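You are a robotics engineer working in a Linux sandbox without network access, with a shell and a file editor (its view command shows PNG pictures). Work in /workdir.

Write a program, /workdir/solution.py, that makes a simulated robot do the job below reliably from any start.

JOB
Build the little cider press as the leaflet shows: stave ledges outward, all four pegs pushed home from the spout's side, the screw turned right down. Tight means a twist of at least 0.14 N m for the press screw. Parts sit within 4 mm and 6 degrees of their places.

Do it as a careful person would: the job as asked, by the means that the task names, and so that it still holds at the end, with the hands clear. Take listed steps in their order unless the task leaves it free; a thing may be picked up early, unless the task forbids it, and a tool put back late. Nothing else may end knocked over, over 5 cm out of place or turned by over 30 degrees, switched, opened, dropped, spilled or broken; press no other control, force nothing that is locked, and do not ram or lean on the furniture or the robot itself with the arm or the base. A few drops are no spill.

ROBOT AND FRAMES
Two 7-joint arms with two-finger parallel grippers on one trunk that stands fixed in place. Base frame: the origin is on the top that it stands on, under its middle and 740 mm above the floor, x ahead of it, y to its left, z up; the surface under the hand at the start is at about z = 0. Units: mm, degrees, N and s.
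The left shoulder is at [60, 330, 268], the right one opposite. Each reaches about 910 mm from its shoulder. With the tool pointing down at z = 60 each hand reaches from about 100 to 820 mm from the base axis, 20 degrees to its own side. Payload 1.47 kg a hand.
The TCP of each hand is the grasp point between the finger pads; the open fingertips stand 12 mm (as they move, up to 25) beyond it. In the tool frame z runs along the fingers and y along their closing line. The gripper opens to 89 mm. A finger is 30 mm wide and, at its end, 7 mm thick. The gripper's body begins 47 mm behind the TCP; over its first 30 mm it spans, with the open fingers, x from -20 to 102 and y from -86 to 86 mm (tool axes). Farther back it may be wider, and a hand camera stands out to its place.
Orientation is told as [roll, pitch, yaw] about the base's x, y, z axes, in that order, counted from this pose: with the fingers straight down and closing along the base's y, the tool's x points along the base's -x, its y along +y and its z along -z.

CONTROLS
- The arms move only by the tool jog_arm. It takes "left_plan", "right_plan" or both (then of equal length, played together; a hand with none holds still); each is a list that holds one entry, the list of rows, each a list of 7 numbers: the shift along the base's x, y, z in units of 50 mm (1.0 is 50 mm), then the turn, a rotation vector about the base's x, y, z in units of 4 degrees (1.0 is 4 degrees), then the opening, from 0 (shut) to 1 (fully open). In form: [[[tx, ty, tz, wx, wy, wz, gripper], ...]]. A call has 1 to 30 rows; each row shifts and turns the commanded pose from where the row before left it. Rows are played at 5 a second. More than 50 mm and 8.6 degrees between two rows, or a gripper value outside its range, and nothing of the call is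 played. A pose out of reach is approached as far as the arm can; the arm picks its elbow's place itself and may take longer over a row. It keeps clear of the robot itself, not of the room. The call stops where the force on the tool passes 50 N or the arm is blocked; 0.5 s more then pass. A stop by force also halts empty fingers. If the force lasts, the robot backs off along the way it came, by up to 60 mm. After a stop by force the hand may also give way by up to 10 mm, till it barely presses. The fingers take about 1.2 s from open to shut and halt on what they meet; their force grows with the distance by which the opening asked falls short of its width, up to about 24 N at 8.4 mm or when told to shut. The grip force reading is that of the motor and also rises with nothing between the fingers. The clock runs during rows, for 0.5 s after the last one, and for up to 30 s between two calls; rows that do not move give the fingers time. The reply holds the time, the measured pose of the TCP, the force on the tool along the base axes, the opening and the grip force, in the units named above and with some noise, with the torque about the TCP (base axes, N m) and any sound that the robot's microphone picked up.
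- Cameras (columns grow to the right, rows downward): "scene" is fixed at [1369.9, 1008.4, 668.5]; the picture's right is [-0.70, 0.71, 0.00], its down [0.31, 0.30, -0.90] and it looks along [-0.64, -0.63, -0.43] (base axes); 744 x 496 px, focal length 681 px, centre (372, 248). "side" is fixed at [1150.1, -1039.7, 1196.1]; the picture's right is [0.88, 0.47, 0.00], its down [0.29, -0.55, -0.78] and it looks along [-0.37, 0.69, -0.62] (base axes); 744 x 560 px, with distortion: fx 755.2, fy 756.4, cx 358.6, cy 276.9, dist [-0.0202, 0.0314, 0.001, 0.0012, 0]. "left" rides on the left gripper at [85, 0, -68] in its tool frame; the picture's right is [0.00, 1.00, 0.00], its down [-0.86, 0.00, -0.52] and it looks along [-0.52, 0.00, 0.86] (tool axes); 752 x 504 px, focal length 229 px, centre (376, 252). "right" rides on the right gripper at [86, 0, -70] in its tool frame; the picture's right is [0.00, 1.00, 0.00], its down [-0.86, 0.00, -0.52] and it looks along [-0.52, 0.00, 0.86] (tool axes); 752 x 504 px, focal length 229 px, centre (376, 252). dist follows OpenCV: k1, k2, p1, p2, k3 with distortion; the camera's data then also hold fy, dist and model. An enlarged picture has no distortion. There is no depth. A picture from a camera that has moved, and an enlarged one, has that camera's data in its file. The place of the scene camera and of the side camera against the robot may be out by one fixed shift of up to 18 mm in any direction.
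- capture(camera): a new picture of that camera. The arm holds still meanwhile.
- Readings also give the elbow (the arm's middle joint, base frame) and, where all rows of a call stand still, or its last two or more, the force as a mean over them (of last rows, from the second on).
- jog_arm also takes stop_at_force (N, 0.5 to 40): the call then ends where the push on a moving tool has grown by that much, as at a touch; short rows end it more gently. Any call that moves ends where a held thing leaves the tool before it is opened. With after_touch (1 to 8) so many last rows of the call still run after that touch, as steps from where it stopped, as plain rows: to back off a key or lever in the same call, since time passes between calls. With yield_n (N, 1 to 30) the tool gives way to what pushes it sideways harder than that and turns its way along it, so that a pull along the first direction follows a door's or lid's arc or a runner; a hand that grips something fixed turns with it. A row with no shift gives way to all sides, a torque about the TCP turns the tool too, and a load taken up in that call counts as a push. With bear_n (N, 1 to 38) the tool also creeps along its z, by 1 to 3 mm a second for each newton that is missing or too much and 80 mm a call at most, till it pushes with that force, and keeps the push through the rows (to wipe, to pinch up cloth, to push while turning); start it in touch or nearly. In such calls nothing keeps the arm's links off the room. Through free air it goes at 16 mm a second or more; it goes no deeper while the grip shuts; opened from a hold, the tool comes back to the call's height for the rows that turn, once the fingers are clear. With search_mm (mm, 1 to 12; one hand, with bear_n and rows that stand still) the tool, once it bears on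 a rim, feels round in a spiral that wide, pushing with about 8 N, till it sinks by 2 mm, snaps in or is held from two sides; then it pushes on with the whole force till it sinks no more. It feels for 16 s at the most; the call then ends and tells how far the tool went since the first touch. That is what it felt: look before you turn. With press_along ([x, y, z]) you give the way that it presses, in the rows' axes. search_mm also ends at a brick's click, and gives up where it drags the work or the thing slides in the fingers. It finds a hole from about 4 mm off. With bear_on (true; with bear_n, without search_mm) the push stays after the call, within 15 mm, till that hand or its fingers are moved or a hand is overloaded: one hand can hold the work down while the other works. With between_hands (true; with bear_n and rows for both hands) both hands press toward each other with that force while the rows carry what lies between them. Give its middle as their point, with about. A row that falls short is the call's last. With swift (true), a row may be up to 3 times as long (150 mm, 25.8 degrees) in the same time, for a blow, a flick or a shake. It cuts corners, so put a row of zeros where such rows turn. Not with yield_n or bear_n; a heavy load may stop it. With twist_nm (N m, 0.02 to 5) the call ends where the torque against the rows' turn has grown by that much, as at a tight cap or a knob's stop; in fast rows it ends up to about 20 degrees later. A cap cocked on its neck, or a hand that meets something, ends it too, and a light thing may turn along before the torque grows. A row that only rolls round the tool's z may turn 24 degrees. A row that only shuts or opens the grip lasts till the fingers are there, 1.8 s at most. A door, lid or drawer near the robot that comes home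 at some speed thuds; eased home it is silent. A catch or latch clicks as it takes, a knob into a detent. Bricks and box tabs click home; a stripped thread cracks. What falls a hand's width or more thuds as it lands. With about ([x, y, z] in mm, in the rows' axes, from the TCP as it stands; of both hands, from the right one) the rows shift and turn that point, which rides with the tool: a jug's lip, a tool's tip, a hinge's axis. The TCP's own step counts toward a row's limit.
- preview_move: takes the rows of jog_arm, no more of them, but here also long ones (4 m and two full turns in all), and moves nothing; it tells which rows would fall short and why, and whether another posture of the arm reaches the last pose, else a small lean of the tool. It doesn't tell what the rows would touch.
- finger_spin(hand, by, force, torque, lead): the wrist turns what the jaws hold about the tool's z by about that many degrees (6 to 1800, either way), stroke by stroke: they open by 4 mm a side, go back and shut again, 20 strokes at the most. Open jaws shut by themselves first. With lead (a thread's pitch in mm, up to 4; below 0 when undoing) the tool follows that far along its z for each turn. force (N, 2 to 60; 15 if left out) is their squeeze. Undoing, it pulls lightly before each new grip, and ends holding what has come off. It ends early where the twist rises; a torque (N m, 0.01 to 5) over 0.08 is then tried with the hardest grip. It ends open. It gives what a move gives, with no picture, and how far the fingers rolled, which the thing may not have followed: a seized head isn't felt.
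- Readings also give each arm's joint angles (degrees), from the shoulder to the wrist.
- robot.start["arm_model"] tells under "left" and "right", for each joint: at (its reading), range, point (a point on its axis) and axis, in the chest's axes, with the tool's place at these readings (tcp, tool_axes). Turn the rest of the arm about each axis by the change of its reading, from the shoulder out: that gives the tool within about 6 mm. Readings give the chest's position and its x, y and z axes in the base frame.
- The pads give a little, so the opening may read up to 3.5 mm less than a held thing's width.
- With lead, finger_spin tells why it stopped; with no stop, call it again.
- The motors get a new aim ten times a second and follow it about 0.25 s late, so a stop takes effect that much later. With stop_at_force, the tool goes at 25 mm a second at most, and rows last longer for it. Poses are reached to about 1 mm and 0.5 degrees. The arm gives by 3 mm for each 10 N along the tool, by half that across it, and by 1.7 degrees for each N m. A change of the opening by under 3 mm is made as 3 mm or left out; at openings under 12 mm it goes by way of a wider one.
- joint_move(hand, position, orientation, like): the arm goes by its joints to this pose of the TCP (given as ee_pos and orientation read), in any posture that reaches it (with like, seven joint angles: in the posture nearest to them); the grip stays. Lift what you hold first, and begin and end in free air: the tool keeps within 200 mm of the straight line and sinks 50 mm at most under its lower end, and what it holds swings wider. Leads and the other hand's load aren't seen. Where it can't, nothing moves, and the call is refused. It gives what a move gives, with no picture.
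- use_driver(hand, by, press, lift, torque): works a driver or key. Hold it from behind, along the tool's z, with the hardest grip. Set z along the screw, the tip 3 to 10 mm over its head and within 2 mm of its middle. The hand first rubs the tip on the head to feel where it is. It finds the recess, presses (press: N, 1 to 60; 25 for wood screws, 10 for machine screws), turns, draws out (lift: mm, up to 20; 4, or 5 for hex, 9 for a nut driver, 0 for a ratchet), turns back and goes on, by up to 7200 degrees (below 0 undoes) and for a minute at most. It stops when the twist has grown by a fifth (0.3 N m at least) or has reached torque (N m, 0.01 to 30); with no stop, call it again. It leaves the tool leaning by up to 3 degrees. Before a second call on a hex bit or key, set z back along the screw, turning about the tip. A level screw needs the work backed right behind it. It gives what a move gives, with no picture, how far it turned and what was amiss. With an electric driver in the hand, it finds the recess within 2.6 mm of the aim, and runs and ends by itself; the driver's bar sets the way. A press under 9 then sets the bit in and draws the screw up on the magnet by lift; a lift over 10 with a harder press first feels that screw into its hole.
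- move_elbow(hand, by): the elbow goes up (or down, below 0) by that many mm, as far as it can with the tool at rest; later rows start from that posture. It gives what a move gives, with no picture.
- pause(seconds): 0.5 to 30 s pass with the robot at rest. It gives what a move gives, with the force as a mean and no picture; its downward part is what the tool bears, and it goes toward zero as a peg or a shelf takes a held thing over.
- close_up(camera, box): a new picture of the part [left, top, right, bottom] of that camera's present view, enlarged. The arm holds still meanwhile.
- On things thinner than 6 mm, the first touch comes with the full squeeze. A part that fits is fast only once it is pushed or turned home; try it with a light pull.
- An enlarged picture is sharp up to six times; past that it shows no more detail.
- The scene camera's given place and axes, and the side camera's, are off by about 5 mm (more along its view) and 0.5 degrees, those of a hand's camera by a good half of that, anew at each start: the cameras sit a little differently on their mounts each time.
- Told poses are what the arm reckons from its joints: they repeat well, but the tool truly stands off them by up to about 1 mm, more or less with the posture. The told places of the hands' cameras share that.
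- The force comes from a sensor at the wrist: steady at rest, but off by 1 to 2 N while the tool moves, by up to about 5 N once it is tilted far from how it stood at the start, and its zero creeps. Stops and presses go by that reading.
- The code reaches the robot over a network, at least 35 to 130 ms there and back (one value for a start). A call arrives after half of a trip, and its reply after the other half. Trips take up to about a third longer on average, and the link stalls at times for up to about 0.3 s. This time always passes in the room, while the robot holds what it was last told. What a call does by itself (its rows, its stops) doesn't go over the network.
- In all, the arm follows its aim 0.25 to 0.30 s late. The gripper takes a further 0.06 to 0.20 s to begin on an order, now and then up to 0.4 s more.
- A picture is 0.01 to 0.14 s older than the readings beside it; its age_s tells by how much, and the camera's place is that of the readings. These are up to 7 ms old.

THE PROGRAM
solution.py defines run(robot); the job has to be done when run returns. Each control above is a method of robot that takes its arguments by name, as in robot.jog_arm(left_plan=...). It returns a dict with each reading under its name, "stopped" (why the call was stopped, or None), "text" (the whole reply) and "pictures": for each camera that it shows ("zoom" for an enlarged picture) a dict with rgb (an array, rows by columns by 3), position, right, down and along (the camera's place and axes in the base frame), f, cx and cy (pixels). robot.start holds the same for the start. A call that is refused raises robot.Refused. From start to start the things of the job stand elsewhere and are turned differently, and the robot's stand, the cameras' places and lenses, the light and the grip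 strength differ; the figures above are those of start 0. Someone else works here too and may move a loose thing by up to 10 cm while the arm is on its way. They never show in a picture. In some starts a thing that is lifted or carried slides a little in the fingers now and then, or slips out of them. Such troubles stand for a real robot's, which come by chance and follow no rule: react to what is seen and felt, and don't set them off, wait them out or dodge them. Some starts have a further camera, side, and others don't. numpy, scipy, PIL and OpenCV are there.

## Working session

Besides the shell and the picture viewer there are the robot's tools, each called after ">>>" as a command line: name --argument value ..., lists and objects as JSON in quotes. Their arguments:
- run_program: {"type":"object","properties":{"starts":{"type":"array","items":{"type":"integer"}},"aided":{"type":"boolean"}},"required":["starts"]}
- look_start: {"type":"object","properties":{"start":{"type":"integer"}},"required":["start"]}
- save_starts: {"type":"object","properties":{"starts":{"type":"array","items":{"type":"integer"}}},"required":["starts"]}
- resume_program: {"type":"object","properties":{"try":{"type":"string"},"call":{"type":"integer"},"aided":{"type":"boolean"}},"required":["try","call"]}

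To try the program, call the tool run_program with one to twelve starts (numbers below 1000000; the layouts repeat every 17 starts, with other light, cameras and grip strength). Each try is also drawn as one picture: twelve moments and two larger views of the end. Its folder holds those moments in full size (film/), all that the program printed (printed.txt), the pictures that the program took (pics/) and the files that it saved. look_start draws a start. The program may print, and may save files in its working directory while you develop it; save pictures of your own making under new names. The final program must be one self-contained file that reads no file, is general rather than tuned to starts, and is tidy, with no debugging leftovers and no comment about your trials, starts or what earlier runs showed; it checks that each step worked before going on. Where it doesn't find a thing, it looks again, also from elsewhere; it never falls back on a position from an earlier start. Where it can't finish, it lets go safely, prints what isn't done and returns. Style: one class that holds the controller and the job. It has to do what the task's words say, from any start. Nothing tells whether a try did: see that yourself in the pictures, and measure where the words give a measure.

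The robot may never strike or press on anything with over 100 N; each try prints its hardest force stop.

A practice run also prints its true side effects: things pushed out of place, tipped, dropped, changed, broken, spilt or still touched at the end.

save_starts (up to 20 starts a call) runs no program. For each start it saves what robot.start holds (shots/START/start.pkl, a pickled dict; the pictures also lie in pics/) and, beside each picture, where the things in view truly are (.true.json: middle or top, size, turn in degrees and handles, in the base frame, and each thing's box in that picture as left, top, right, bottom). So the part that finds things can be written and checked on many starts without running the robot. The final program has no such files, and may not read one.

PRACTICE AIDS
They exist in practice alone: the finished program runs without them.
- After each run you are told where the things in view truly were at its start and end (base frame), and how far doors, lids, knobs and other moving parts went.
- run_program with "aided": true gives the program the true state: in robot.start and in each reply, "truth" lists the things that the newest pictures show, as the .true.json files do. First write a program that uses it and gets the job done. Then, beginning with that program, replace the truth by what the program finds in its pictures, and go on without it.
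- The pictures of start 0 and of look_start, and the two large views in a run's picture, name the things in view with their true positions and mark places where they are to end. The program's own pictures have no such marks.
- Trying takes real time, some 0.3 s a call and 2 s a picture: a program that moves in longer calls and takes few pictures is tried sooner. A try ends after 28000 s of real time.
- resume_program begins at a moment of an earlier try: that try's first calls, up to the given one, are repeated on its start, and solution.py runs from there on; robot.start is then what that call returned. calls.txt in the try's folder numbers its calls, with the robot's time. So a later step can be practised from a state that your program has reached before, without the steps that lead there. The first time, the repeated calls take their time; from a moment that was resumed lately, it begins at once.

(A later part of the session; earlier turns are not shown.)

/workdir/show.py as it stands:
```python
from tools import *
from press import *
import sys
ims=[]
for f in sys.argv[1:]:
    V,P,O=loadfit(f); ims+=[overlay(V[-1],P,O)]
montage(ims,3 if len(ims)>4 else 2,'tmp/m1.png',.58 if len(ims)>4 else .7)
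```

```bash
cd /workdir && cat src/d_arm.py | sed -n 95,219p; cat dev.py devrun.py lg lx | head -190
```

```text
    """How far the wrist can roll on clockwise from the pose, seen from behind the tool."""
    angles, sense = postures(arm, [pose]), np.sign(arm.axes[6] @ arm.home[:3, 2])
    return max(sense * (arm.limits[:, 6] - angles[0][6])) if angles else 0


def fingertip(gap):
    """How far the fingertips stand beyond the TCP."""
    return np.sqrt(55 ** 2 - (gap / 2 - 9) ** 2) - 29.9


def gripper_boxes(gap):
    """Rows of (lower corner, upper corner) in the tool frame, for the side where y is positive."""
    return np.r_[FINGER_BOXES + np.tile([0, gap / 2, fingertip(gap)], 2), BODY_BOXES]


def gripper_part(hand, gap):
    """The gripper without its camera, as a part that can hide others."""
    planes = [np.r_[np.c_[np.eye(3), -corners[3:]], np.c_[-np.eye(3), corners[:3]]] * [1, side, 1, 1]
              for corners in gripper_boxes(gap)[:-2] for side in (1, -1)]
    shape = SimpleNamespace(planes=planes, middle=0 * Z, radius=np.inf)
    return changed(make_part("gripper", np.eye(4), shape), hand=hand)


def lowest_point(tool, gap):
    """The height of the gripper's lowest corner."""
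    boxes, up = gripper_boxes(gap), tool[2, :3] * [1, -np.sign(tool[2, 1]), 1]
    return tool[2, 3] + np.minimum(boxes[:, :3] * up, boxes[:, 3:] * up).sum(1).min()


def gripper_clearance(tool, gap, points, rank=0, enough=40.0):
    """The distance from the gripper to the nearest point, or to the nearest but rank."""
    own = (points - tool[:3, 3]) @ tool[:3, :3]
    own[:, 1] = abs(own[:, 1])
    own = own[(abs(own - [25, 0, -102]) < np.array([86, 97, 128]) + enough).all(1)]
    if len(own) <= rank:
        return enough
    boxes = gripper_boxes(gap)[:, None]
    beyond = np.maximum(boxes[..., :3] - own, own - boxes[..., 3:])
    distances = (np.linalg.norm(beyond.clip(0), axis=2) + beyond.max(2).clip(None, 0)).min(0)
    return min(np.partition(distances, rank)[rank], enough)


def skeleton(arm, angles):
    """Points along the arm: six each in the upper arm, forearm, wrist, hand and gripper."""
    tool, points, _ = joints_at(arm, angles)
    corners = np.r_[points[2:5], carry(tool, np.outer([-247, -190, -30], Z))]
    return np.linspace(corners[:-1], corners[1:], 6, axis=1).reshape(-1, 3)


def body_around(arm, other, park):
    """A tree of points in the middle of the arms' stands, of the mast and of the parked other arm."""
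    stands = [np.linspace(a.points[1] * [1, 1, 0], a.points[1], 10) for a in (arm, other)]
    mast = np.linspace([-70, 0, 0], [-70, 0, 700], 24)
    return cKDTree(np.concatenate([*stands, mast, skeleton(other, postures(other, [park])[0])]))


def link_clearance(arm, angles, tree):
    """The distance from the arm's links to the table, the points in the tree and the robot's body."""
    points = skeleton(arm, angles)
    return min(tree.query(points[:-6], distance_upper_bound=120)[0].min(), points[:-6, 2].min(),
               arm.body.query(points[6:])[0].min() - BODY_RADIUS) - LINK_RADIUS


def rows_through(start, poses, gap, step, sweep=8.0):
    """Rows for jog_arm that lead through the poses, at most step mm and sweep degrees each."""
    rows = []
    for end in poses:
        way, angle = end[:3, 3] - start[:3, 3], turn_between(start, end)
        count = int(np.ceil(max(np.linalg.norm(way) / step, np.linalg.norm(angle) / sweep, 0.5)))
        rows += [np.r_[way / 50 / count, angle / 4 / count, gap / FULL_GAP].tolist()] * count
        start = end
    return rows


# ------------------------------------------------------------------------------- grips

def grips_at(point, closing, width, tilts, depths, cost=0.0):
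    """Grips on a point of a part, from above its top and tilted about the closing line.

    tilts maps angles to their costs; a depth is how far the fingertips pass the point, and the
    first is the best. A grip's pose is the tool's, in the part's frame; it may fall short by spare.
    """
    grips = []
    for side, (tilt, tilt_cost), depth in itertools.product((1, -1), tilts.items(), depths):
        for towards in {tilt, -tilt}:
            z = turn(towards * closing)[:3, :3] @ -Z
            pose = shift(point + (depth - fingertip(width)) * z)
            pose[:3, :3] = np.transpose([np.cross(side * closing, z), side * closing, z])
            grips.append(SimpleNamespace(pose=pose, width=width, spare=depth - min(depths),
                                         cost=cost + tilt_cost + 0.4 * abs(depth - depths[0])))
    return grips


def round_grips(point, width, tilts, depths, cost=0.0):
    return [grip for angle in range(0, 180, 15)
            for grip in grips_at(point, level(angle), width, tilts, depths, cost)]


LAST_RESORT = 16
ANY_TILT = {45: 9, 60: 9, 75: 9, 90: 9, 110: 10, 135: 11, 180: 11}
GRIPS = {
    "stave": grips_at(76 * Z, X, 11, {0: 0}, [10, 2])
    + grips_at(62 * Z, X, 11, {45: 6, 60: 6, 75: 6, 90: 7}, [10, 6, 2])
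    + grips_at(62 * Z, Y, 27, {60: 7, 75: 6, 90: 7}, [4, 2, 0, -2, -4])
    + [grip for z in (15, 45, 80) for closing, width, depths in ((X, 11, [10, 4]), (Y, 27, [4, 0]))
       for grip in grips_at(z * Z, closing, width, ANY_TILT, depths)],
    "hoop": [grip for y in (-77, 77) for grip in grips_at(y * Y + 8 * Z, X, 8, {0: 0, 20: 3}, [6, 3, 0])]
    + [grip for a in range(0, 360, 30) for grip in grips_at(58 * level(a) + 8 * Z, level(a), 4, {0: 9}, [6, 2])],
    "plate": round_grips(88 * Z, 30, {0: 0, 30: 4}, [14])
    + round_grips(80 * Z, 30, {45: 6, 60: 7, 90: 8}, [12, 6]),
    "upright": [grip for closing, width in ((Y, 30), (X, 36)) for grip in
                grips_at(162 * Z, closing, width, {0: 0}, [6], 0.2 * (width - 30))
                + grips_at(150 * Z, closing, width, {30: 4, 45: 4.5, 60: 5}, [8, 4, 0])
                + grips_at(120 * Z, closing, width, {60: 6, 75: 6, 90: 6}, [12, 8, 4], 1)
                + grips_at(101 * Z, closing, width, {50: 8, 75: 6, 90: 5}, [12, 8, 4])],
    "beam": [grip for x in (0, -12, 12) for grip in
             grips_at(x * X + 15 * Z, Y, 48, {0: 0, 20: 3}, [9, 4], 0.3 * abs(x))],
    "screw": [grip for angle in (75, 105) for grip in grips_at(-11 * Z, level(angle), 24, {0: 0}, [9, 5])]
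    + grips_at(-11 * Z, Y, 24, {0: 3, 45: 6, 60: 7}, [9, 5])
    + grips_at(-40 * Z, X, 13, {75: 8, 90: 8}, [7, 5, 3]),
    "peg": grips_at(-15.5 * Z, Y, 16, {90: 0, 100: 0.5, 105: 0.7, 110: 1, 120: 3}, [6, 4, 2.5])
    + grips_at(-10 * Z, Y, 16, {90: LAST_RESORT, 100: LAST_RESORT}, [0, -1.5])
    + grips_at(-10 * Z, Y, 16, {0: 8, 45: 8}, [8, 4]) + grips_at(20 * Z, Y, 8.6, ANY_TILT, [5, 3]),
}
GRIPS["upright"] += [changed(grip, pose=turn(180 * X, 101 * Z) @ grip.pose) for grip in GRIPS["upright"]]
# ---- development harness (appended to the program)
import pickle, os, sys, traceback, time, json, copy
import warnings; warnings.simplefilter('ignore')
np.set_printoptions(precision=2,suppress=True,linewidth=200)
CFG=json.load(open('/workdir/cfg.json'))
def eul(T): return np.round(T[:3,3],1).tolist(),np.round(Rotation.from_matrix(T[:3,:3]).as_euler('ZYX',degrees=True),1).tolist()
def dif(A,B):
    D=inverse(A)@B; return np.r_[D[:3,3],Rotation.from_matrix(D[:3,:3]).as_rotvec(degrees=True)].round(2)
class Counted:
    def __init__(s,r,n=0): s.r=r; s.n=n; s.start=r.start; s.Refused=r.Refused; s.log=open('log.txt','a'); s.tag=''
    def __getattr__(s,k):
        def f(**kw):
            s.n+=1
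            try: out=getattr(s.r,k)(**kw)
            except s.Refused as e: s.n-=1; print(s.n,k,'REFUSED',e,{a:np.round(v,1).tolist() for a,v in kw.items() if a in('position','orientation','like')},file=s.log,flush=True); raise
            h=kw.get('hand') or ('left' if 'left_plan' in kw else 'right')
            if 'clock' in out and h+'_ee_pos' in out:
                ex=[l[:170] for l in out['text'].split('\n') if not l.startswith(('left_','right_','clock','chest','left joints','right joints','stops so far'))]
                print(s.n,k[:5],h[0],out['clock'],out[h+'_ee_pos'],out[h+'_orientation'],'F',out.get(h+'_mean force',out[h+'_ft_force']),'T',out[h+'_ft_torque'],'g',out[h+'_finger_gap'],ex or '',file=s.log,flush=True)
            return out
        return f
SEATS=[s for v in STEPS.values() for s in v]
def say(b,*a): print(b.robot.n,*a); print('#',*a,file=b.robot.log,flush=True)
def save_state(b,tag):
    st={k:v for k,v in b.__dict__.items() if k not in('robot','parts','reading')}; st['scene']=SimpleNamespace(**{**vars(b.scene),'raw':None,'image':np.zeros((*b.scene.image.shape[:2],0))})
    st['parts']=[{**p.__dict__,'shape':None,'seat':next((i for i,s in enumerate(SEATS) if s is p.seat),None)} for p in b.parts]
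    st['reading']={k:v for k,v in b.reading.items() if k!='pictures'}; st['n']=b.robot.n
    pickle.dump(st,open(f'state{b.robot.n}.pkl','wb')); print('#state',b.robot.n,tag,file=b.robot.log,flush=True)
def load_state(cls,robot,path):
    st=pickle.load(open(path,'rb')); b=cls.__new__(cls); n=st.pop('n'); b.unsearched=[]; b.doubts=[]; b.surveyed=True; b.setbacks=0; b.most_home=0; b.__dict__.update(st); b.robot=Counted(robot,n) if robot else None
    b.parts=[SimpleNamespace(**{"source":None,"home":p['seat'] is not None,'misses':[],**p,'shape':KINDS[p['name']].shape,'seat':None if p['seat'] is None else SEATS[p['seat']]}) for p in st['parts']]
    for a,o in itertools.permutations(b.arms.values()): a.body=body_around(a,o,PARKS[o.hand]); a.shunned=getattr(a,'shunned',[])
    for p in b.parts:
        if getattr(p,'gripped',None) is None: p.gripped=p.pose
        if p.seat and not p.seat.short: p.pose=b.seated(p.seat)
    return b
_fit=fit; FITS=[]
def keep(b,views,parts,tag):
    """store views and the state for offline study"""
    V=[{**v.__dict__,'image':cv2.imencode('.png',v.raw)[1],'raw':None} for v in views]
    pickle.dump((V,parts),open(f'fit{b.robot.n:04d}_{tag}.pkl','wb'))
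_mv=make_view
def make_view(picture,*a,**k):
    v=_mv(picture,*a,**k); v.raw=np.asarray(picture['rgb'],np.uint8); return v
def pack(p): return (p.name,p.pose.copy() if p.name!='gripper' else 2*p.shape.planes[0][4,3],p.hand)
class Dev(PressBuilder):
    pass
exec(open('/workdir/devrun.py').read())
B=None; SAID=[]; _print=print
def print(*a,**k):
    if k.get('file') or B is None: return _print(*a,**k)
    SAID.append(f'{B.robot.n} '+' '.join(map(str,a)).replace('Setback: ','').replace('the ','').replace('is not where it was.','gone').replace('fingers did not close on','missed').replace('slipped out of','slipped'))
def say(b,*a): L(b.robot.n,*a)
def L(*a): print('#',*a,file=B.robot.log,flush=True)
def snap(views,parts,others,who):
    keep(B,views,([(p.name,a,p.hand,p.pose.copy()) for p,a in parts],[pack(o) for o in others]),who)
    L(' fit',who,*[f"{p.name} {dif(a,p.pose)} s{'/'.join(f'{support(p,[v],list(others)):.2f}' for v in views)}" for p,a in parts])
_bl=best_lookalike
def best_lookalike(part,views,others,*a):
    r=_bl(part,views,others,*a); part.support=r; return r
_me=measure
def measure(part,views,others,rng):
    a=part.pose; r=_me(part,views,others,rng); snap(views,[(part,a)],others,'inspect'); return r
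_bo=best_of
def best_of(part,*a):
    r=_bo(part,*a); part.fitted=part.pose; return r
import contextlib
@contextlib.contextmanager
def zooms(s):
    V=[]; zm=s.zoom; own='zoom' in s.__dict__; s.zoom=lambda *x:(V.append(zm(*x)),V[-1])[1]
    try: yield V
    finally:
        if own: s.zoom=zm
        else: del s.zoom
class Dev(PressBuilder):
    def inspect(s,arm,part,grip):
        L('inspect',part.name,eul(part.pose),arm.hand,'grip',eul(grip.pose),grip.width); return super().inspect(arm,part,grip)
    def measure_held(s,arm,part,guides):
        t=time.time()
        with zooms(s) as V: super().measure_held(arm,part,guides)
        keep(s,V,([(part.name,part.gripped,part.hand,part.pose.copy())],[pack(o) for o in s.blockers(arm)]),'held')
        D=part.pose@inverse(part.gripped)
        L(' fit held',part.name,dif(shift(14*Z),D@shift(14*Z)),'s'+'/'.join(f'{support(part,[v],s.blockers(arm)):.2f}' for v in V),f'{time.time()-t:.0f}s')
    def measure_guides(s,arm,guides,views):
        a=[g.pose for g in guides]
        try: super().measure_guides(arm,guides,views)
        finally:
            if guides: L(' fit guide',guides[0].name,dif(a[0],guides[0].pose),f'{support(guides[0],views,s.blockers(arm)):.2f}')
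    def enter(s,arm,part,seat,twin,tip):
        r=super().enter(arm,part,seat,twin,tip); L(' enter',r,dif(s.seated(seat,seat.short,twin),s.tool(arm)@part.pose)); return r
    def calibrate_scene(s,bed):
        with zooms(s) as V: super().calibrate_scene(bed)
        V[0].pose=s.scene.pose; snap(V,[(bed,bed.pose)],[],'scene'); L(' scene',dif(s.scene.told,s.scene.pose))
    def sits(s,arm,part,seat):
        a=part.pose
        with zooms(s) as V: r=super().sits(arm,part,seat)
        q=changed(part,pose=part.fitted); O=[o for o in s.blockers(arm) if o is not part]
        snap(V,[(q,a)],O,'sits'); L(' sits',r,'short',round(s.shortfall(q,seat),1) if seat.host else dif(s.seated(seat),q.pose)); return r
    def swing(s,arm,poses):
        r=super().swing(arm,poses)
        if not r: L(' no swing',arm.hand,eul(arm.aim),eul(poses[0]))
        return r
    def put(s,c,part):
        L('put',part.name,c.arm.hand,'cost',round(c.cost,1),[i for i,x in enumerate(SEATS) if x is c.seat] or eul(c.seat.pose)); super().put(c,part)
    def survey_again(s,spot):
        if s.robot.n-s.n0>CFG.get('calls',1100): raise RuntimeError('out of calls')
        t=time.time(); old=list(s.parts); super().survey_again(spot)
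        say(s,'survey_again',spot.round(),'new',[(p.name,eul(p.pose),round(getattr(p,'support',-1),2)) for p in s.parts if not any(p is o for o in old)],'missing',s.missing_parts(),round(time.time()-t))
    def scan(s,arm,position):
        sc=super().scan(arm,position); keep(s,sc.views,([],[pack(p) for p in s.parts]),'scan'); return sc
    def set_aside(s,part,seats): say(s,'aside',part.name); super().set_aside(part,seats)
    def survey(s):
        t=time.time(); super().survey(); say(s,'survey',round(time.time()-t),s.missing_parts())
        for p in s.parts: L('  found',p.name,eul(p.pose),round(p.support,2))
    def work(s):
        save_state(s,[p.name for p in s.parts if p.seat][-1:])
        if sum(p.seat is not None for p in s.parts)>=CFG.get('parts',99) or s.robot.n-s.n0>CFG.get('calls',1100) or s.setbacks>CFG.get('setbacks',6): s.setbacks=99; return
        try: return super().work()
        except Exception as e: L('EXC',e); raise
if os.path.exists('/workdir/devx.py'): exec(open('/workdir/devx.py').read())
def run(robot):
    global B
    t=time.time()
    if robot.start['clock']==0: B=Dev(Counted(robot))
    else: B=load_state(Dev,robot,CFG['state'])
    B.n0=B.robot.n
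    try: B.build()
    except Exception: traceback.print_exc(limit=-3,file=sys.stdout)
    save_state(B,'end'); _print('; '.join(SAID)[-420:]); _print('placed',sum(p.seat is not None for p in B.parts),'real',round(time.time()-t))
#!/bin/bash
# lg RUN FROM TO : compact call log
awk -v a=$2 -v b=$3 '/^[0-9]/{n=$1} n>=a&&n<=b' runs/$1*/log.txt | sed -e 's/np.float64//g' -e 's/jog_a //' -e 's/, /,/g' -e 's/the force on the tool changed by as much as was asked.*/F/' -e 's/stopped in row/row/' -e 's/ (right hand)//;s/ (left hand)//' -e 's/  */ /g' | cut -c1-${4:-170}
#!/bin/bash
# lx RUN N [before] [after]: comment lines around the Nth exception
grep "^#" runs/$1*/log.txt | grep -v "found\|fit guide" | sed -e 's/np.float64//g' -e 's/, /,/g' -e 's/  */ /g' | cut -c3-200 | awk -v n=$2 -v b=${3:-6} -v a=${4:-2} '{L[NR]=$0} /^EXC/{k++; if(k==n)m=NR} END{for(i=m-b;i<=m+a;i++) print L[i]}'
```

```bash
cd /workdir && ./lg 035_start102 330 445 170 | head -90; ./p show.py '035_start102/fit0361*' '035_start102/fit0394*'
```

```text
332 l 514.7 [496.1,235.4,210.0] [-0.1,-0.2,154.6] F [-0.29,0.1,0.12] T [-0.01,-0.01,-0.01] g 20.0 
333 joint l 516.3 [496.3,28.1,209.6] [0.1,-0.3,88.7] F [-0.4,0.1,-0.2] T [0.0,-0.05,-0.01] g 20.0 
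334 l 517.7 [496.2,28.1,176.5] [0.1,-0.2,88.9] F [-0.1,-0.17,-0.1] T [-0.02,-0.03,-0.01] g 20.0 
336 l 519.5 [539.5,-32.6,151.2] [0.1,-0.2,88.9] F [0.27,-0.31,-0.06] T [0.03,-0.01,-0.01] g 20.0 
# fit inspect stave [ 0.22 0.32 -0.09 -0.06 -0.12 -2.74] s0.65/0.64
338 l 520.9 [538.9,-31.9,146.2] [0.1,-0.2,86.4] F [0.0,-0.02,-0.13] T [0.02,-0.04,-0.01] g 20.0 
339 l 523.7 [539.7,-31.6,101.5] [0.1,-0.2,86.4] F [-0.16,-0.12,0.03] T [0.04,-0.04,-0.01] g 20.0 
340 l 525.4 [539.9,-31.7,101.9] [-0.2,0.0,86.1] F [-0.13,-0.09,0.47] T [0.01,-0.02,-0.01] g 11.2 
341 l 527.2 [539.7,-31.7,108.9] [0.0,-0.1,86.1] F [-0.72,0.31,-0.16] T [0.02,0.01,0.0] g 10.9 
342 l 529.8 [539.8,-31.6,146.2] [-0.1,0.0,86.1] F [-0.25,-0.07,-0.19] T [0.03,-0.02,-0.01] g 10.9 
# put stave left cost 1.4 [0]
343 l 532.1 [539.5,-32.0,269.7] [-0.1,0.0,86.1] F [-0.48,0.44,0.52] T [0.05,-0.05,-0.02] g 10.9 
344 joint l 534.4 [463.6,239.5,269.7] [0.0,0.0,-169.2] F [-0.3,-0.1,0.0] T [0.03,-0.05,-0.01] g 10.9 
345 l 535.6 [464.3,239.8,251.7] [0.1,0.0,-169.3] F [0.02,0.08,-0.35] T [-0.01,-0.01,-0.01] g 10.9 
# fit guide bed [-0.13 -0. 0.1 -0. 0. -0.03] 0.71
# fit held stave [-0.19 0.22 2.69 -0.22 0.07 -0.05] s0.65/0.60 2s
349 l 540.4 [464.2,239.8,168.3] [0.1,0.0,-169.3] F [-0.07,-0.01,-0.08] T [0.01,-0.06,-0.01] g 10.9 
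# fit guide bed [ 0.06 0. 0.14 -0. -0.01 0.02] 0.72
351 l 541.9 [463.5,240.3,165.2] [-0.3,-0.2,-169.3] F [-0.12,-0.07,-0.14] T [0.02,-0.03,-0.01] g 10.9 
352 l 545.6 [464.5,239.4,148.0] [-0.3,-0.3,-169.3] F [-0.2,0.0,0.5] T [0.02,0.01,-0.01] g 10.9 ["row 15: F
# enter True [-0.15 0.23 -0.27 0.27 -0.08 0.16]
353 l 547.1 [464.5,239.4,148.0] [-0.3,-0.2,-169.3] F [-0.1,-0.02,0.16] T [0.01,-0.04,-0.01] g 20.0 
354 l 549.1 [464.7,239.2,197.9] [-0.3,-0.2,-169.3] F [-0.24,0.0,0.21] T [0.02,-0.03,-0.01] g 20.0 
# fit sits stave [ 0.37 -0.63 0.6 -0.03 0.08 -0.18] s0.69/0.63
# sits True short 0.3
#state 356 ['stave']
# inspect hoop ([426.0,-182.7,11.5],[80.3,-0.2,0.1]) left grip ([0.0,77.0,26.9],[-90.0,0.0,180.0]) 8
357 joint l 553.4 [299.5,-115.3,180.7] [0.0,-0.1,170.2] F [-0.1,0.0,-0.2] T [0.0,-0.02,-0.02] g 20.0 
358 l 556.0 [297.9,-115.7,114.0] [0.0,-0.1,170.2] F [-0.05,-0.17,-0.04] T [0.05,-0.01,-0.01] g 16.1 
360 l 557.8 [350.3,-169.9,87.9] [0.0,-0.1,170.2] F [0.02,-0.33,-0.05] T [0.04,-0.03,0.0] g 16.1 
# fit inspect hoop [ 0.23 0.86 -0.83 -0.35 -0.11 0.91] s0.57/0.64
362 l 559.4 [348.4,-171.0,82.3] [-0.4,0.1,171.2] F [-0.08,-0.18,0.08] T [0.0,0.0,-0.01] g 16.1 
363 l 561.8 [348.5,-171.6,51.2] [-0.4,0.1,171.2] F [-0.2,0.8,2.2] T [0.05,0.0,-0.02] g 16.1 ["row 10: F
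364 l 563.0 [348.5,-171.6,51.3] [-0.4,0.1,171.2] F [0.04,0.04,0.8] T [0.0,-0.01,-0.01] g 16.1 
365 l 565.0 [348.9,-171.7,101.1] [-0.4,0.2,171.2] F [-0.02,-0.02,0.08] T [0.0,0.04,-0.02] g 16.1 
# EXC the fingers did not close on the hoop
#state 365 ['stave']
# 365 aside hoop
# inspect hoop ([425.1,-182.3,10.7],[81.2,-0.3,-0.3]) right grip ([29.0,-50.2,26.7],[-150.0,0.0,-180.0]) 4
366 l 578.9 [348.5,-171.1,149.7] [-0.4,0.1,171.2] F [-0.12,0.01,0.28] T [0.03,-0.06,-0.02] g 16.1 
367 joint l 581.6 [329.2,519.7,380.4] [-0.1,0.3,-160.0] F [0.1,0.0,0.1] T [0.01,0.01,-0.01] g 16.1 
368 l 582.8 [329.7,519.5,380.3] [-0.1,0.2,-160.1] F [-0.14,-0.07,0.1] T [-0.01,-0.04,-0.01] g 16.1 
369 joint r 585.5 [499.2,-89.6,113.1] [-0.1,-0.2,111.4] F [0.6,-0.2,0.2] T [0.07,0.1,0.01] g 20.0 
370 r 587.1 [498.9,-89.8,112.6] [-0.1,-0.2,111.4] F [0.3,0.0,0.05] T [-0.01,0.08,0.01] g 12.0 
372 r 588.9 [479.0,-161.7,87.6] [-0.1,-0.2,111.4] F [0.11,-0.08,-0.08] T [0.04,0.04,0.01] g 12.0 
# fit inspect hoop [ 0.16 -0.32 0.33 0.33 0.52 0.47] s0.59/0.62
374 r 590.5 [479.9,-160.3,82.3] [0.2,0.0,111.9] F [0.03,-0.11,0.09] T [0.06,0.03,0.01] g 12.0 
375 r 593.5 [479.4,-160.8,37.4] [0.2,0.0,111.9] F [0.15,0.01,0.03] T [0.06,0.02,0.0] g 12.0 
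376 r 595.3 [479.3,-160.8,37.2] [0.2,0.1,111.9] F [-0.03,-0.26,0.18] T [0.12,0.08,0.01] g 5.2 
377 r 597.0 [479.4,-160.7,45.2] [0.1,0.0,111.9] F [0.17,-0.14,-1.61] T [0.08,-0.04,0.02] g 5.2 
378 r 599.6 [479.6,-160.2,82.0] [0.1,0.0,111.9] F [0.31,0.13,-1.69] T [0.04,-0.02,0.01] g 5.2 
# put hoop right cost 12.9 ([610.0,-350.0,0.0],[90.0,0.0,0.0])
379 r 601.0 [479.4,-160.8,119.7] [0.1,0.0,111.9] F [-0.1,-0.24,-1.25] T [0.06,-0.02,0.0] g 5.2 
380 joint r 603.3 [660.1,-319.8,120.1] [-0.2,-0.1,120.2] F [0.2,-0.1,-1.6] T [0.09,-0.03,0.01] g 5.2 
381 r 605.7 [660.2,-321.9,66.3] [-0.1,-0.1,120.2] F [0.18,-0.05,-1.74] T [0.08,-0.06,0.0] g 5.2 
# fit held hoop [-0.93 -1. 0.39 0.45 -0.36 0.58] s0.64 3s
383 r 609.6 [660.4,-322.5,33.3] [0.3,0.2,120.7] F [0.18,0.05,-1.6] T [0.1,-0.05,0.02] g 5.2 
385 r 611.0 [660.0,-322.3,30.6] [0.3,0.2,120.7] F [0.11,-0.17,-1.64] T [0.13,-0.06,0.0] g 5.2 
386 r 613.2 [660.0,-322.4,27.0] [0.4,0.2,120.7] F [0.2,-0.3,-1.6] T [0.13,-0.03,0.0] g 5.2 ["row 8: F
# enter True [-0.16 -0.09 0.04 0.03 -0.16 0.12]
387 r 614.8 [660.2,-322.4,26.9] [0.4,0.2,120.7] F [0.12,-0.22,-0.32] T [0.09,0.04,0.0] g 14.0 
388 r 616.8 [660.0,-322.0,77.1] [0.4,0.2,120.7] F [0.18,-0.1,0.12] T [0.06,0.07,-0.01] g 14.0 
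# fit sits hoop [-0.43 -0.74 0.28 0.15 0.09 -0.15] s0.64
# sits True short [-0.59 -0.83 0.32 0.19 -0.07 -0.03]
#state 389 ['stave']
# inspect hoop ([610.8,-350.6,0.3],[90.0,-0.1,0.2]) right grip ([0.0,-77.0,26.9],[-90.0,0.0,180.0]) 8
390 joint r 619.5 [628.0,-396.3,102.5] [-0.1,0.0,-179.9] F [0.2,0.1,0.3] T [0.01,0.06,0.0] g 14.0 
391 r 620.6 [628.2,-396.2,102.6] [-0.1,0.0,-179.9] F [0.12,-0.06,0.03] T [0.01,0.05,0.0] g 16.9 
393 r 622.5 [687.8,-350.3,76.9] [-0.1,-0.1,-179.9] F [0.58,0.02,0.03] T [0.08,0.06,0.0] g 16.9 
# fit inspect hoop [0.21 0.24 0.01 0.06 0.15 0.11] s0.66/0.60
395 r 624.1 [688.3,-350.7,71.8] [-0.1,0.0,-179.9] F [0.32,0.12,-0.1] T [-0.01,0.08,0.0] g 16.9 
396 r 626.3 [688.4,-350.2,41.4] [-0.1,-0.1,-179.9] F [0.4,0.0,0.8] T [0.06,0.06,0.0] g 16.9 ["row 9: F
397 r 627.5 [688.4,-350.2,41.4] [-0.1,0.0,-179.9] F [0.45,0.15,0.41] T [0.06,0.05,-0.01] g 16.9 
398 r 629.5 [688.4,-350.2,91.2] [-0.1,0.0,-179.9] F [0.14,0.07,0.14] T [0.03,0.06,0.0] g 16.9 
# EXC the fingers did not close on the hoop
#state 398 ['stave']
# inspect hoop ([610.6,-350.4,0.3],[90.1,0.1,0.2]) right grip ([0.0,77.0,32.9],[-90.0,0.0,180.0]) 8
399 joint r 632.1 [474.0,-395.3,109.0] [0.0,-0.3,-179.9] F [0.2,-0.1,0.0] T [0.05,0.06,-0.01] g 16.9 
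400 r 633.2 [474.0,-395.3,109.0] [0.0,-0.4,-179.8] F [0.22,0.07,0.1] T [0.0,0.07,0.0] g 16.9 
402 r 635.1 [533.9,-349.9,83.6] [0.0,-0.4,-179.8] F [0.38,0.01,0.01] T [0.05,0.04,0.01] g 16.9 
# fit inspect hoop [-0.17 -1.57 0.2 -0.45 0.08 0.05] s0.59/0.66
404 r 636.6 [535.2,-350.4,78.6] [0.3,0.0,-179.8] F [0.35,-0.05,0.05] T [0.07,0.06,0.0] g 16.9 
405 r 639.1 [535.8,-350.6,41.1] [0.4,0.0,-179.8] F [-0.5,0.4,2.6] T [0.04,0.1,0.0] g 16.9 ["row 10: F
406 r 640.3 [535.6,-350.5,41.1] [0.4,0.0,-179.8] F [0.38,-0.05,0.31] T [0.01,0.11,0.0] g 16.9 
407 r 642.3 [535.5,-350.2,91.0] [0.3,0.0,-179.8] F [-0.02,-0.15,0.17] T [0.05,0.03,-0.01] g 16.9 
# EXC the fingers did not close on the hoop
#state 407 ['stave']
# 407 aside hoop
# EXC the hoop cannot be gripped
#state 407 ['stave']
```

View /workdir/tmp/m1.png

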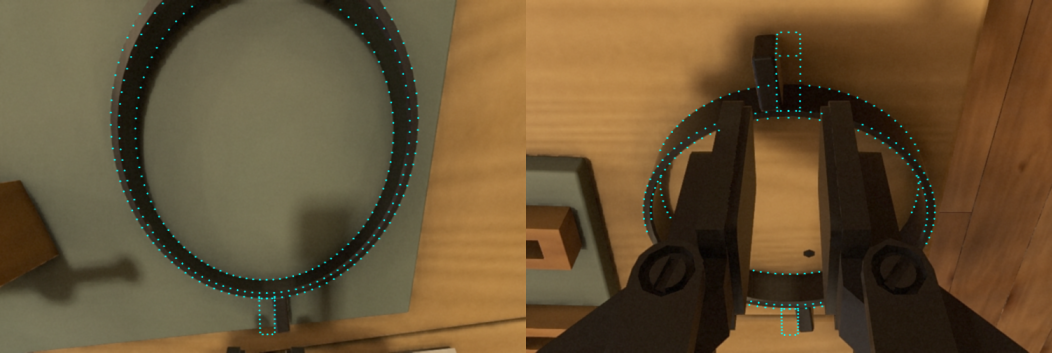

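```bash
cd /workdir && cat src/c_finding.py
```

```text
# ----------------------------------------------------------------------- finding parts

def level_scan(scan):
    """Shifts a scan made with an uncorrected camera so that the table lies at z = 0."""
    heights = scan.points[..., 2][scan.sure]
    counts, bounds = np.histogram(heights, np.arange(-15, 16))
    table = bounds[ndimage.gaussian_filter1d(counts * 1.0, 1.5).argmax()] + 0.5
    scan.points = scan.points - table * Z
    return -table


def tone_mask(scan, tone):
    """Where the picture has the colour of a dark or a light part, and is no drawing on the leaflet."""
    table = np.median(scan.colours[scan.sure & (abs(scan.points[..., 2]) < 4)], axis=0)
    ratio = np.log((scan.colours + 8) / (table + 8))
    brightness, redness = ratio[..., :2].mean(-1), ratio[..., 0] - ratio[..., 1]
    paper = (ratio[..., 2] > np.maximum(ratio[..., 0] + 0.35, 0.4)) & (scan.points[..., 2] > 18)
    wanted = cv2.blur(np.float32(paper), (41, 41)) < 0.25
    if tone == "dark":
        return wanted & ((brightness < -0.95) | ((brightness < -0.6) & (redness > -0.05)))
    if tone == "light":
        return wanted & (brightness > -0.8) & (abs(redness) < 0.17)
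    return wanted


def edge_maps(scan, bins=8):
    """Per direction, how near each pixel of the scan is to a clear edge that runs that way."""
    image = np.log(np.float32(scan.view.image) + 15)
    dx, dy = cv2.Sobel(image, -1, 1, 0, scale=0.25), cv2.Sobel(image, -1, 0, 1, scale=0.25)
    maps = []
    for angle in np.arange(bins) * np.pi / bins:
        across = np.linalg.norm(dy * np.cos(angle) - dx * np.sin(angle), axis=2)
        along = np.linalg.norm(dx * np.cos(angle) + dy * np.sin(angle), axis=2)
        clear = cv2.GaussianBlur(np.maximum(across - 1.5 * along, 0), (0, 0), 0.8)
        near = cv2.GaussianBlur(cv2.dilate(clear / (clear + 0.12), np.ones((2, 2))), (0, 0), 1.3)
        maps.append(cv2.resize(near, scan.sure.shape[::-1], interpolation=cv2.INTER_AREA))
    return np.float32(maps)


def make_scan(views):
    """A stereo scan with its edge maps, where it shows something new, and how high parts may rest."""
    scan = stereo(views)
    scan.edges, scan.new, scan.ceiling = edge_maps(scan), np.ones(scan.sure.shape, bool), 75
    for view in views:
        view.image = np.uint8(view.image + 0.5)
    return scan


def likeness(scan, wanted, shape, poses, count):
    """How well many poses of a shape agree with a scan's depths, colours and edges."""
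    eye, (height, width) = scan.view.pose[:3, 3], scan.sure.shape
    rotations, places = poses[:, :3, :3], poses[:, :3, 3]
    lens = np.diag([0.5, 0.5, 1]) @ scan.view.lens @ scan.view.pose[:3, :3].T
    to_image = np.float32(lens @ rotations).transpose(0, 2, 1)
    origin = np.float32((places - eye) @ lens.T)[:, None]
    towards_eye = np.float32(unit(np.einsum("nd,ndk->nk", eye - places, rotations) - shape.middle))
    depths = np.float32(np.where(scan.sure, (scan.points - eye) @ lens[2], np.nan))

    def look_up(points):
        seen = np.float32(points) @ to_image + origin
        pixels = seen[..., :2] / seen[..., 2:]
        column, row = np.int32(pixels + 0.25).transpose(2, 0, 1)
        inside = (column > 0) & (column < width) & (row > 0) & (row < height)
        row, column = row * inside, column * inside
        return pixels, (row, column), inside, depths[row, column] - seen[..., 2]

    rng = np.random.default_rng(1)
    some = rng.permutation(len(shape.skin))[:count]
    _, where, inside, behind = look_up(shape.skin[some])
    facing = np.maximum(towards_eye @ np.float32(shape.skin_normals[some]).T, 0)
    closeness = 1 / (1 + (behind / 7) ** 2)
    agrees = np.nan_to_num(np.where(behind < 0, closeness, 1.6 * closeness - 0.6), nan=0.25)
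    agrees = np.where(wanted[where], agrees, np.minimum(agrees, 0) - 0.3 * ~(behind < -8))
    skin = (agrees * facing * inside).sum(1) / facing.sum(1)

    some = np.concatenate([visible_edges(shape, shape.middle + 400 * direction)
                           for direction in towards_eye[rng.choice(len(poses), 5)]])
    some = rng.permutation(np.unique(some))[:count]
    pixels, where, inside, behind = look_up(shape.points[some])
    along = look_up(shape.points[some] + shape.tangents[some])[0] - pixels
    direction = np.int32(np.arctan2(along[..., 1], along[..., 0]) * 8 / np.pi + 16.5) % 8
    facing = np.einsum("nd,mkd->knm", towards_eye, np.float32(shape.normals[some]))
    shown = np.where(shape.smooth[some], abs(facing.mean(0)) < 0.3, facing.max(0) > 0.1)
    found = scan.edges[(direction, *where)] * np.nan_to_num(1 / (1 + (behind / 15) ** 2), nan=0.3)
    return skin + 2 * (found * shown * inside).sum(1) / (shown.sum(1) + 3)


def distinct(poses, scores, shape, limit, share=1):
    """The best poses; at most share of them, turned differently, lie at one place."""
    order = np.argsort(-scores)
    middles = poses[:, :3, 3] + poses[:, :3, :3] @ shape.middle
    crowd, kept = np.zeros(len(poses)), []
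    while len(order) and len(kept) < limit:
        kept.append(order[0])
        near = order[np.linalg.norm(middles[order] - middles[order[0]], axis=1) < 12]
        alike = np.linalg.norm(poses[near, :3, :3] - poses[order[0], :3, :3], axis=(1, 2)) < 0.15
        crowd[near] += 1 + share * alike
        order = order[crowd[order] < share]
    return poses[kept], scores[kept]


def propose(scan, name, wanted, rest, only_new, rng, limit):
    """Likely poses of a part in one way of resting, by a random search that narrows down."""
    shape, lookalikes = KINDS[name].shape, KINDS[name].lookalikes
    anchors = scan.points[wanted & scan.sure & (scan.new | (not only_new)) & (scan.points[..., 2] > 6)]
    if len(anchors) < 20:
        return []
    tops = shape.skin[shape.skin_normals @ rest[2, :3] > 0.45]
    poses = np.tile(rest, (40000, 1, 1))
    poses[:, :3, :3] = Rotation.from_rotvec(rng.uniform(0, 7, (len(poses), 1)) * Z).as_matrix() @ rest[:3, :3]
    poses[:, :3, 3] = (rng.choice(anchors, len(poses))
                       - np.einsum("nij,nj->ni", poses[:, :3, :3], rng.choice(tops, len(poses))))
    underside = poses[:, 2, 3] + (shape.cloud @ rest[2, :3]).min()
    poses = poses[(underside > -8) & (underside < scan.ceiling)]
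    if len(poses) < 20:
        return []
    scores = np.concatenate([likeness(scan, wanted, shape, poses[k:k + 5000], 50) for k in range(0, len(poses), 5000)])
    levers = np.maximum((shape.cloud @ rest[:3, :3].T).std(0), 3)
    tipping = 0.5 if rest[2, 2] < 0.99 else KINDS[name].lean / 8
    sway = np.array([tipping, tipping, 1]) / np.hypot(levers[:2].max(), [levers[2], levers[2], levers[:2].min()])
    swaps = np.array([np.eye(4)] * (2 * len(lookalikes) + 1) + [t for t in lookalikes if t[2, 2] > 0])
    for chains, spread in ((12, 7), (10, 6), (8, 4), (6, 4), (4, 3), (3, 2), (2, 2), (2, 1.2), (1, 0.8)):
        best, _ = distinct(poses, scores, shape, chains * limit, (chains + 1) // 2)
        tries = 240 // chains
        poses = np.repeat(best, tries, axis=0) @ rng.choice(swaps, len(best) * tries)
        sizes = spread * rng.uniform(0.1, 1.2, (len(poses), 1))
        middles = poses[:, :3, 3] + poses[:, :3, :3] @ shape.middle
        middles += rng.normal(size=middles.shape) * sizes * [1, 1, 0.5]
        turns = Rotation.from_rotvec(rng.normal(size=middles.shape) * sizes * sway).as_matrix()
        poses[:, :3, :3] = turns @ poses[:, :3, :3]
        poses[:, :3, 3] = middles - poses[:, :3, :3] @ shape.middle
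        poses[::tries] = best
        scores = likeness(scan, wanted, shape, poses, 400 // min(chains, 3))
        winners = scores.reshape(-1, tries).argmax(1) + np.arange(0, len(scores), tries)
        poses, scores = poses[winners], scores[winners]
    return list(zip(*distinct(poses, scores, shape, limit)))


def unexplained(scan, parts, margin=3.5):
    """Where the scan shows something other than the given parts."""
    result = np.ones(scan.sure.shape, bool)
    for part in parts:
        near = np.linalg.norm(scan.points - middle(part), axis=-1) < part.shape.radius + 2 * margin
        result[near] &= depth_inside(part.shape, carry(inverse(part.pose), scan.points[near])) < -margin
    return result


def overlap(part, other):
    """Whether two parts would pass through each other."""
    if np.linalg.norm(middle(part) - middle(other)) > part.shape.radius + other.shape.radius:
        return False
    return any((depth_inside(a.shape, carry(inverse(a.pose) @ b.pose, b.shape.skin[::5])) > -0.5).mean() > 0.12
               for a, b in ((part, other), (other, part)))


def slack_of(part, size=1.0):
    """How far a first guess of the part's pose may be out; round parts are not spun."""
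    tilt = KINDS[part.name].lean if abs(part.pose[2, 2]) > 0.995 else 4
    return size * np.array([3, 3, 3, tilt, tilt, 0 if part.name in ("peg", "plate") else 6])


def best_of(part, poses, slack, views, others, reaches):
    """Fits the part from each of the poses and keeps the best; returns its support."""
    others = [other for other in others if other is not part]
    rivals = [changed(part, pose=pose) for pose in poses]
    for rival in rivals:
        fit(views, [([rival], slack)], reaches, others)
    best = max(rivals, key=lambda rival: evidence(rival, views, others))
    part.pose = best.pose
    return support(best, views, others)


def best_lookalike(part, views, others, reaches=(1.5, 1, 0.7, 0.5)):
    """Gives the part the best of the poses that look alike, and returns its support.

    A lying stave must also be plain, unlike the slotted rack that has the same width.
    """
    others = [other for other in others if other is not part]
    poses = [part.pose @ t for t in KINDS[part.name].lookalikes]
    poses = [pose for pose in poses if pose[2, 2] > -0.95 or part.pose[2, 2] < -0.95]
    poses.sort(key=lambda pose: -evidence(make_part(part.name, pose), views, others))
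    seen = best_of(part, [part.pose] + poses[:2], slack_of(part, 0.5), views, others, reaches)
    return seen - (mottling(part, views, others) if part.name == "stave" and part.pose[2, 2] < 0.9 else 0)


def measure(part, views, others, rng):
    """Fits a part from near its pose, and from poses around that if the fit is poor; returns its support."""
    reaches, start = (3, 2, 1.5, 1, 0.7, 0.5, 0.4), part.pose
    fit(views, [([part], slack_of(part))], reaches, others)
    seen = best_lookalike(part, views, others, (1, 0.7, 0.5, 0.3))
    if seen > 0.62:
        return seen
    poses = [shift(rng.uniform(-5, 5, 3)) @ turn(rng.uniform(-1200, 1200) / part.shape.radius ** 1.2 * Z, middle(part))
             @ start for _ in range(20)]
    best_of(part, [part.pose, *poses], slack_of(part), views, others, reaches)
    return best_lookalike(part, views, others, (1, 0.7, 0.5, 0.3))


def covers(part, other):
    """Whether some of the part lies over the other."""
    upper, lower = (carry(p.pose, p.shape.cloud[::3]) for p in (part, other))
    distances, nearest = cKDTree(lower[:, :2]).query(upper[:, :2], distance_upper_bound=2)
    over = np.isfinite(distances)
    return over.sum() > 8 and np.median(upper[over, 2] - lower[nearest[over], 2]) > 0


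def find(scans, name, count, known, rng, doubts=()):
    """Up to count parts of a kind that the scans show besides the known parts.

    Later rounds also try fallen poses and old clutter, and ask for less support. doubts lists
    places where a closer look showed no part; a find there needs more.
    """
    found, checked = [], []
    views = [view for scan in scans for view in scan.views]
    for fallen, only_new, needed in ((False, True, 0.5), (True, True, 0.5), (False, False, 0.46), (True, False, 0.39)):
        candidates, lack = [], count - len(found)
        for scan in scans:
            wanted = tone_mask(scan, KINDS[name].tone) & unexplained(scan, known + found)
            for rest in KINDS[name].rests + fallen * KINDS[name].fallen:
                candidates += propose(scan, name, wanted, rest, only_new, rng, lack + 2)
        for pose, score in sorted(candidates, key=lambda c: -c[1])[:3 * lack + 3]:
            part = make_part(name, pose)
            if score > 0.7 and not any(overlap(part, other) for other in known + found):
                fit(views, [([part], slack_of(part))], (3, 2, 1.5, 1, 0.7, 0.5), known + found)
                if support(part, views, known + found) > 0.3 and cloud(part)[:, 2].min() > -6:
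                    doubt = 0.08 * sum(np.linalg.norm(middle(part) - place) < 25 for place in doubts)
                    checked.append((best_lookalike(part, views, known + found) - doubt, score, part))
        for seen, _, part in sorted(checked, key=lambda c: -c[0] - 0.2 * c[1]):
            if len(found) < count and seen > needed and not any(overlap(part, other) for other in known + found):
                found.append(part)
        if len(found) == count:
            break
    return found
```

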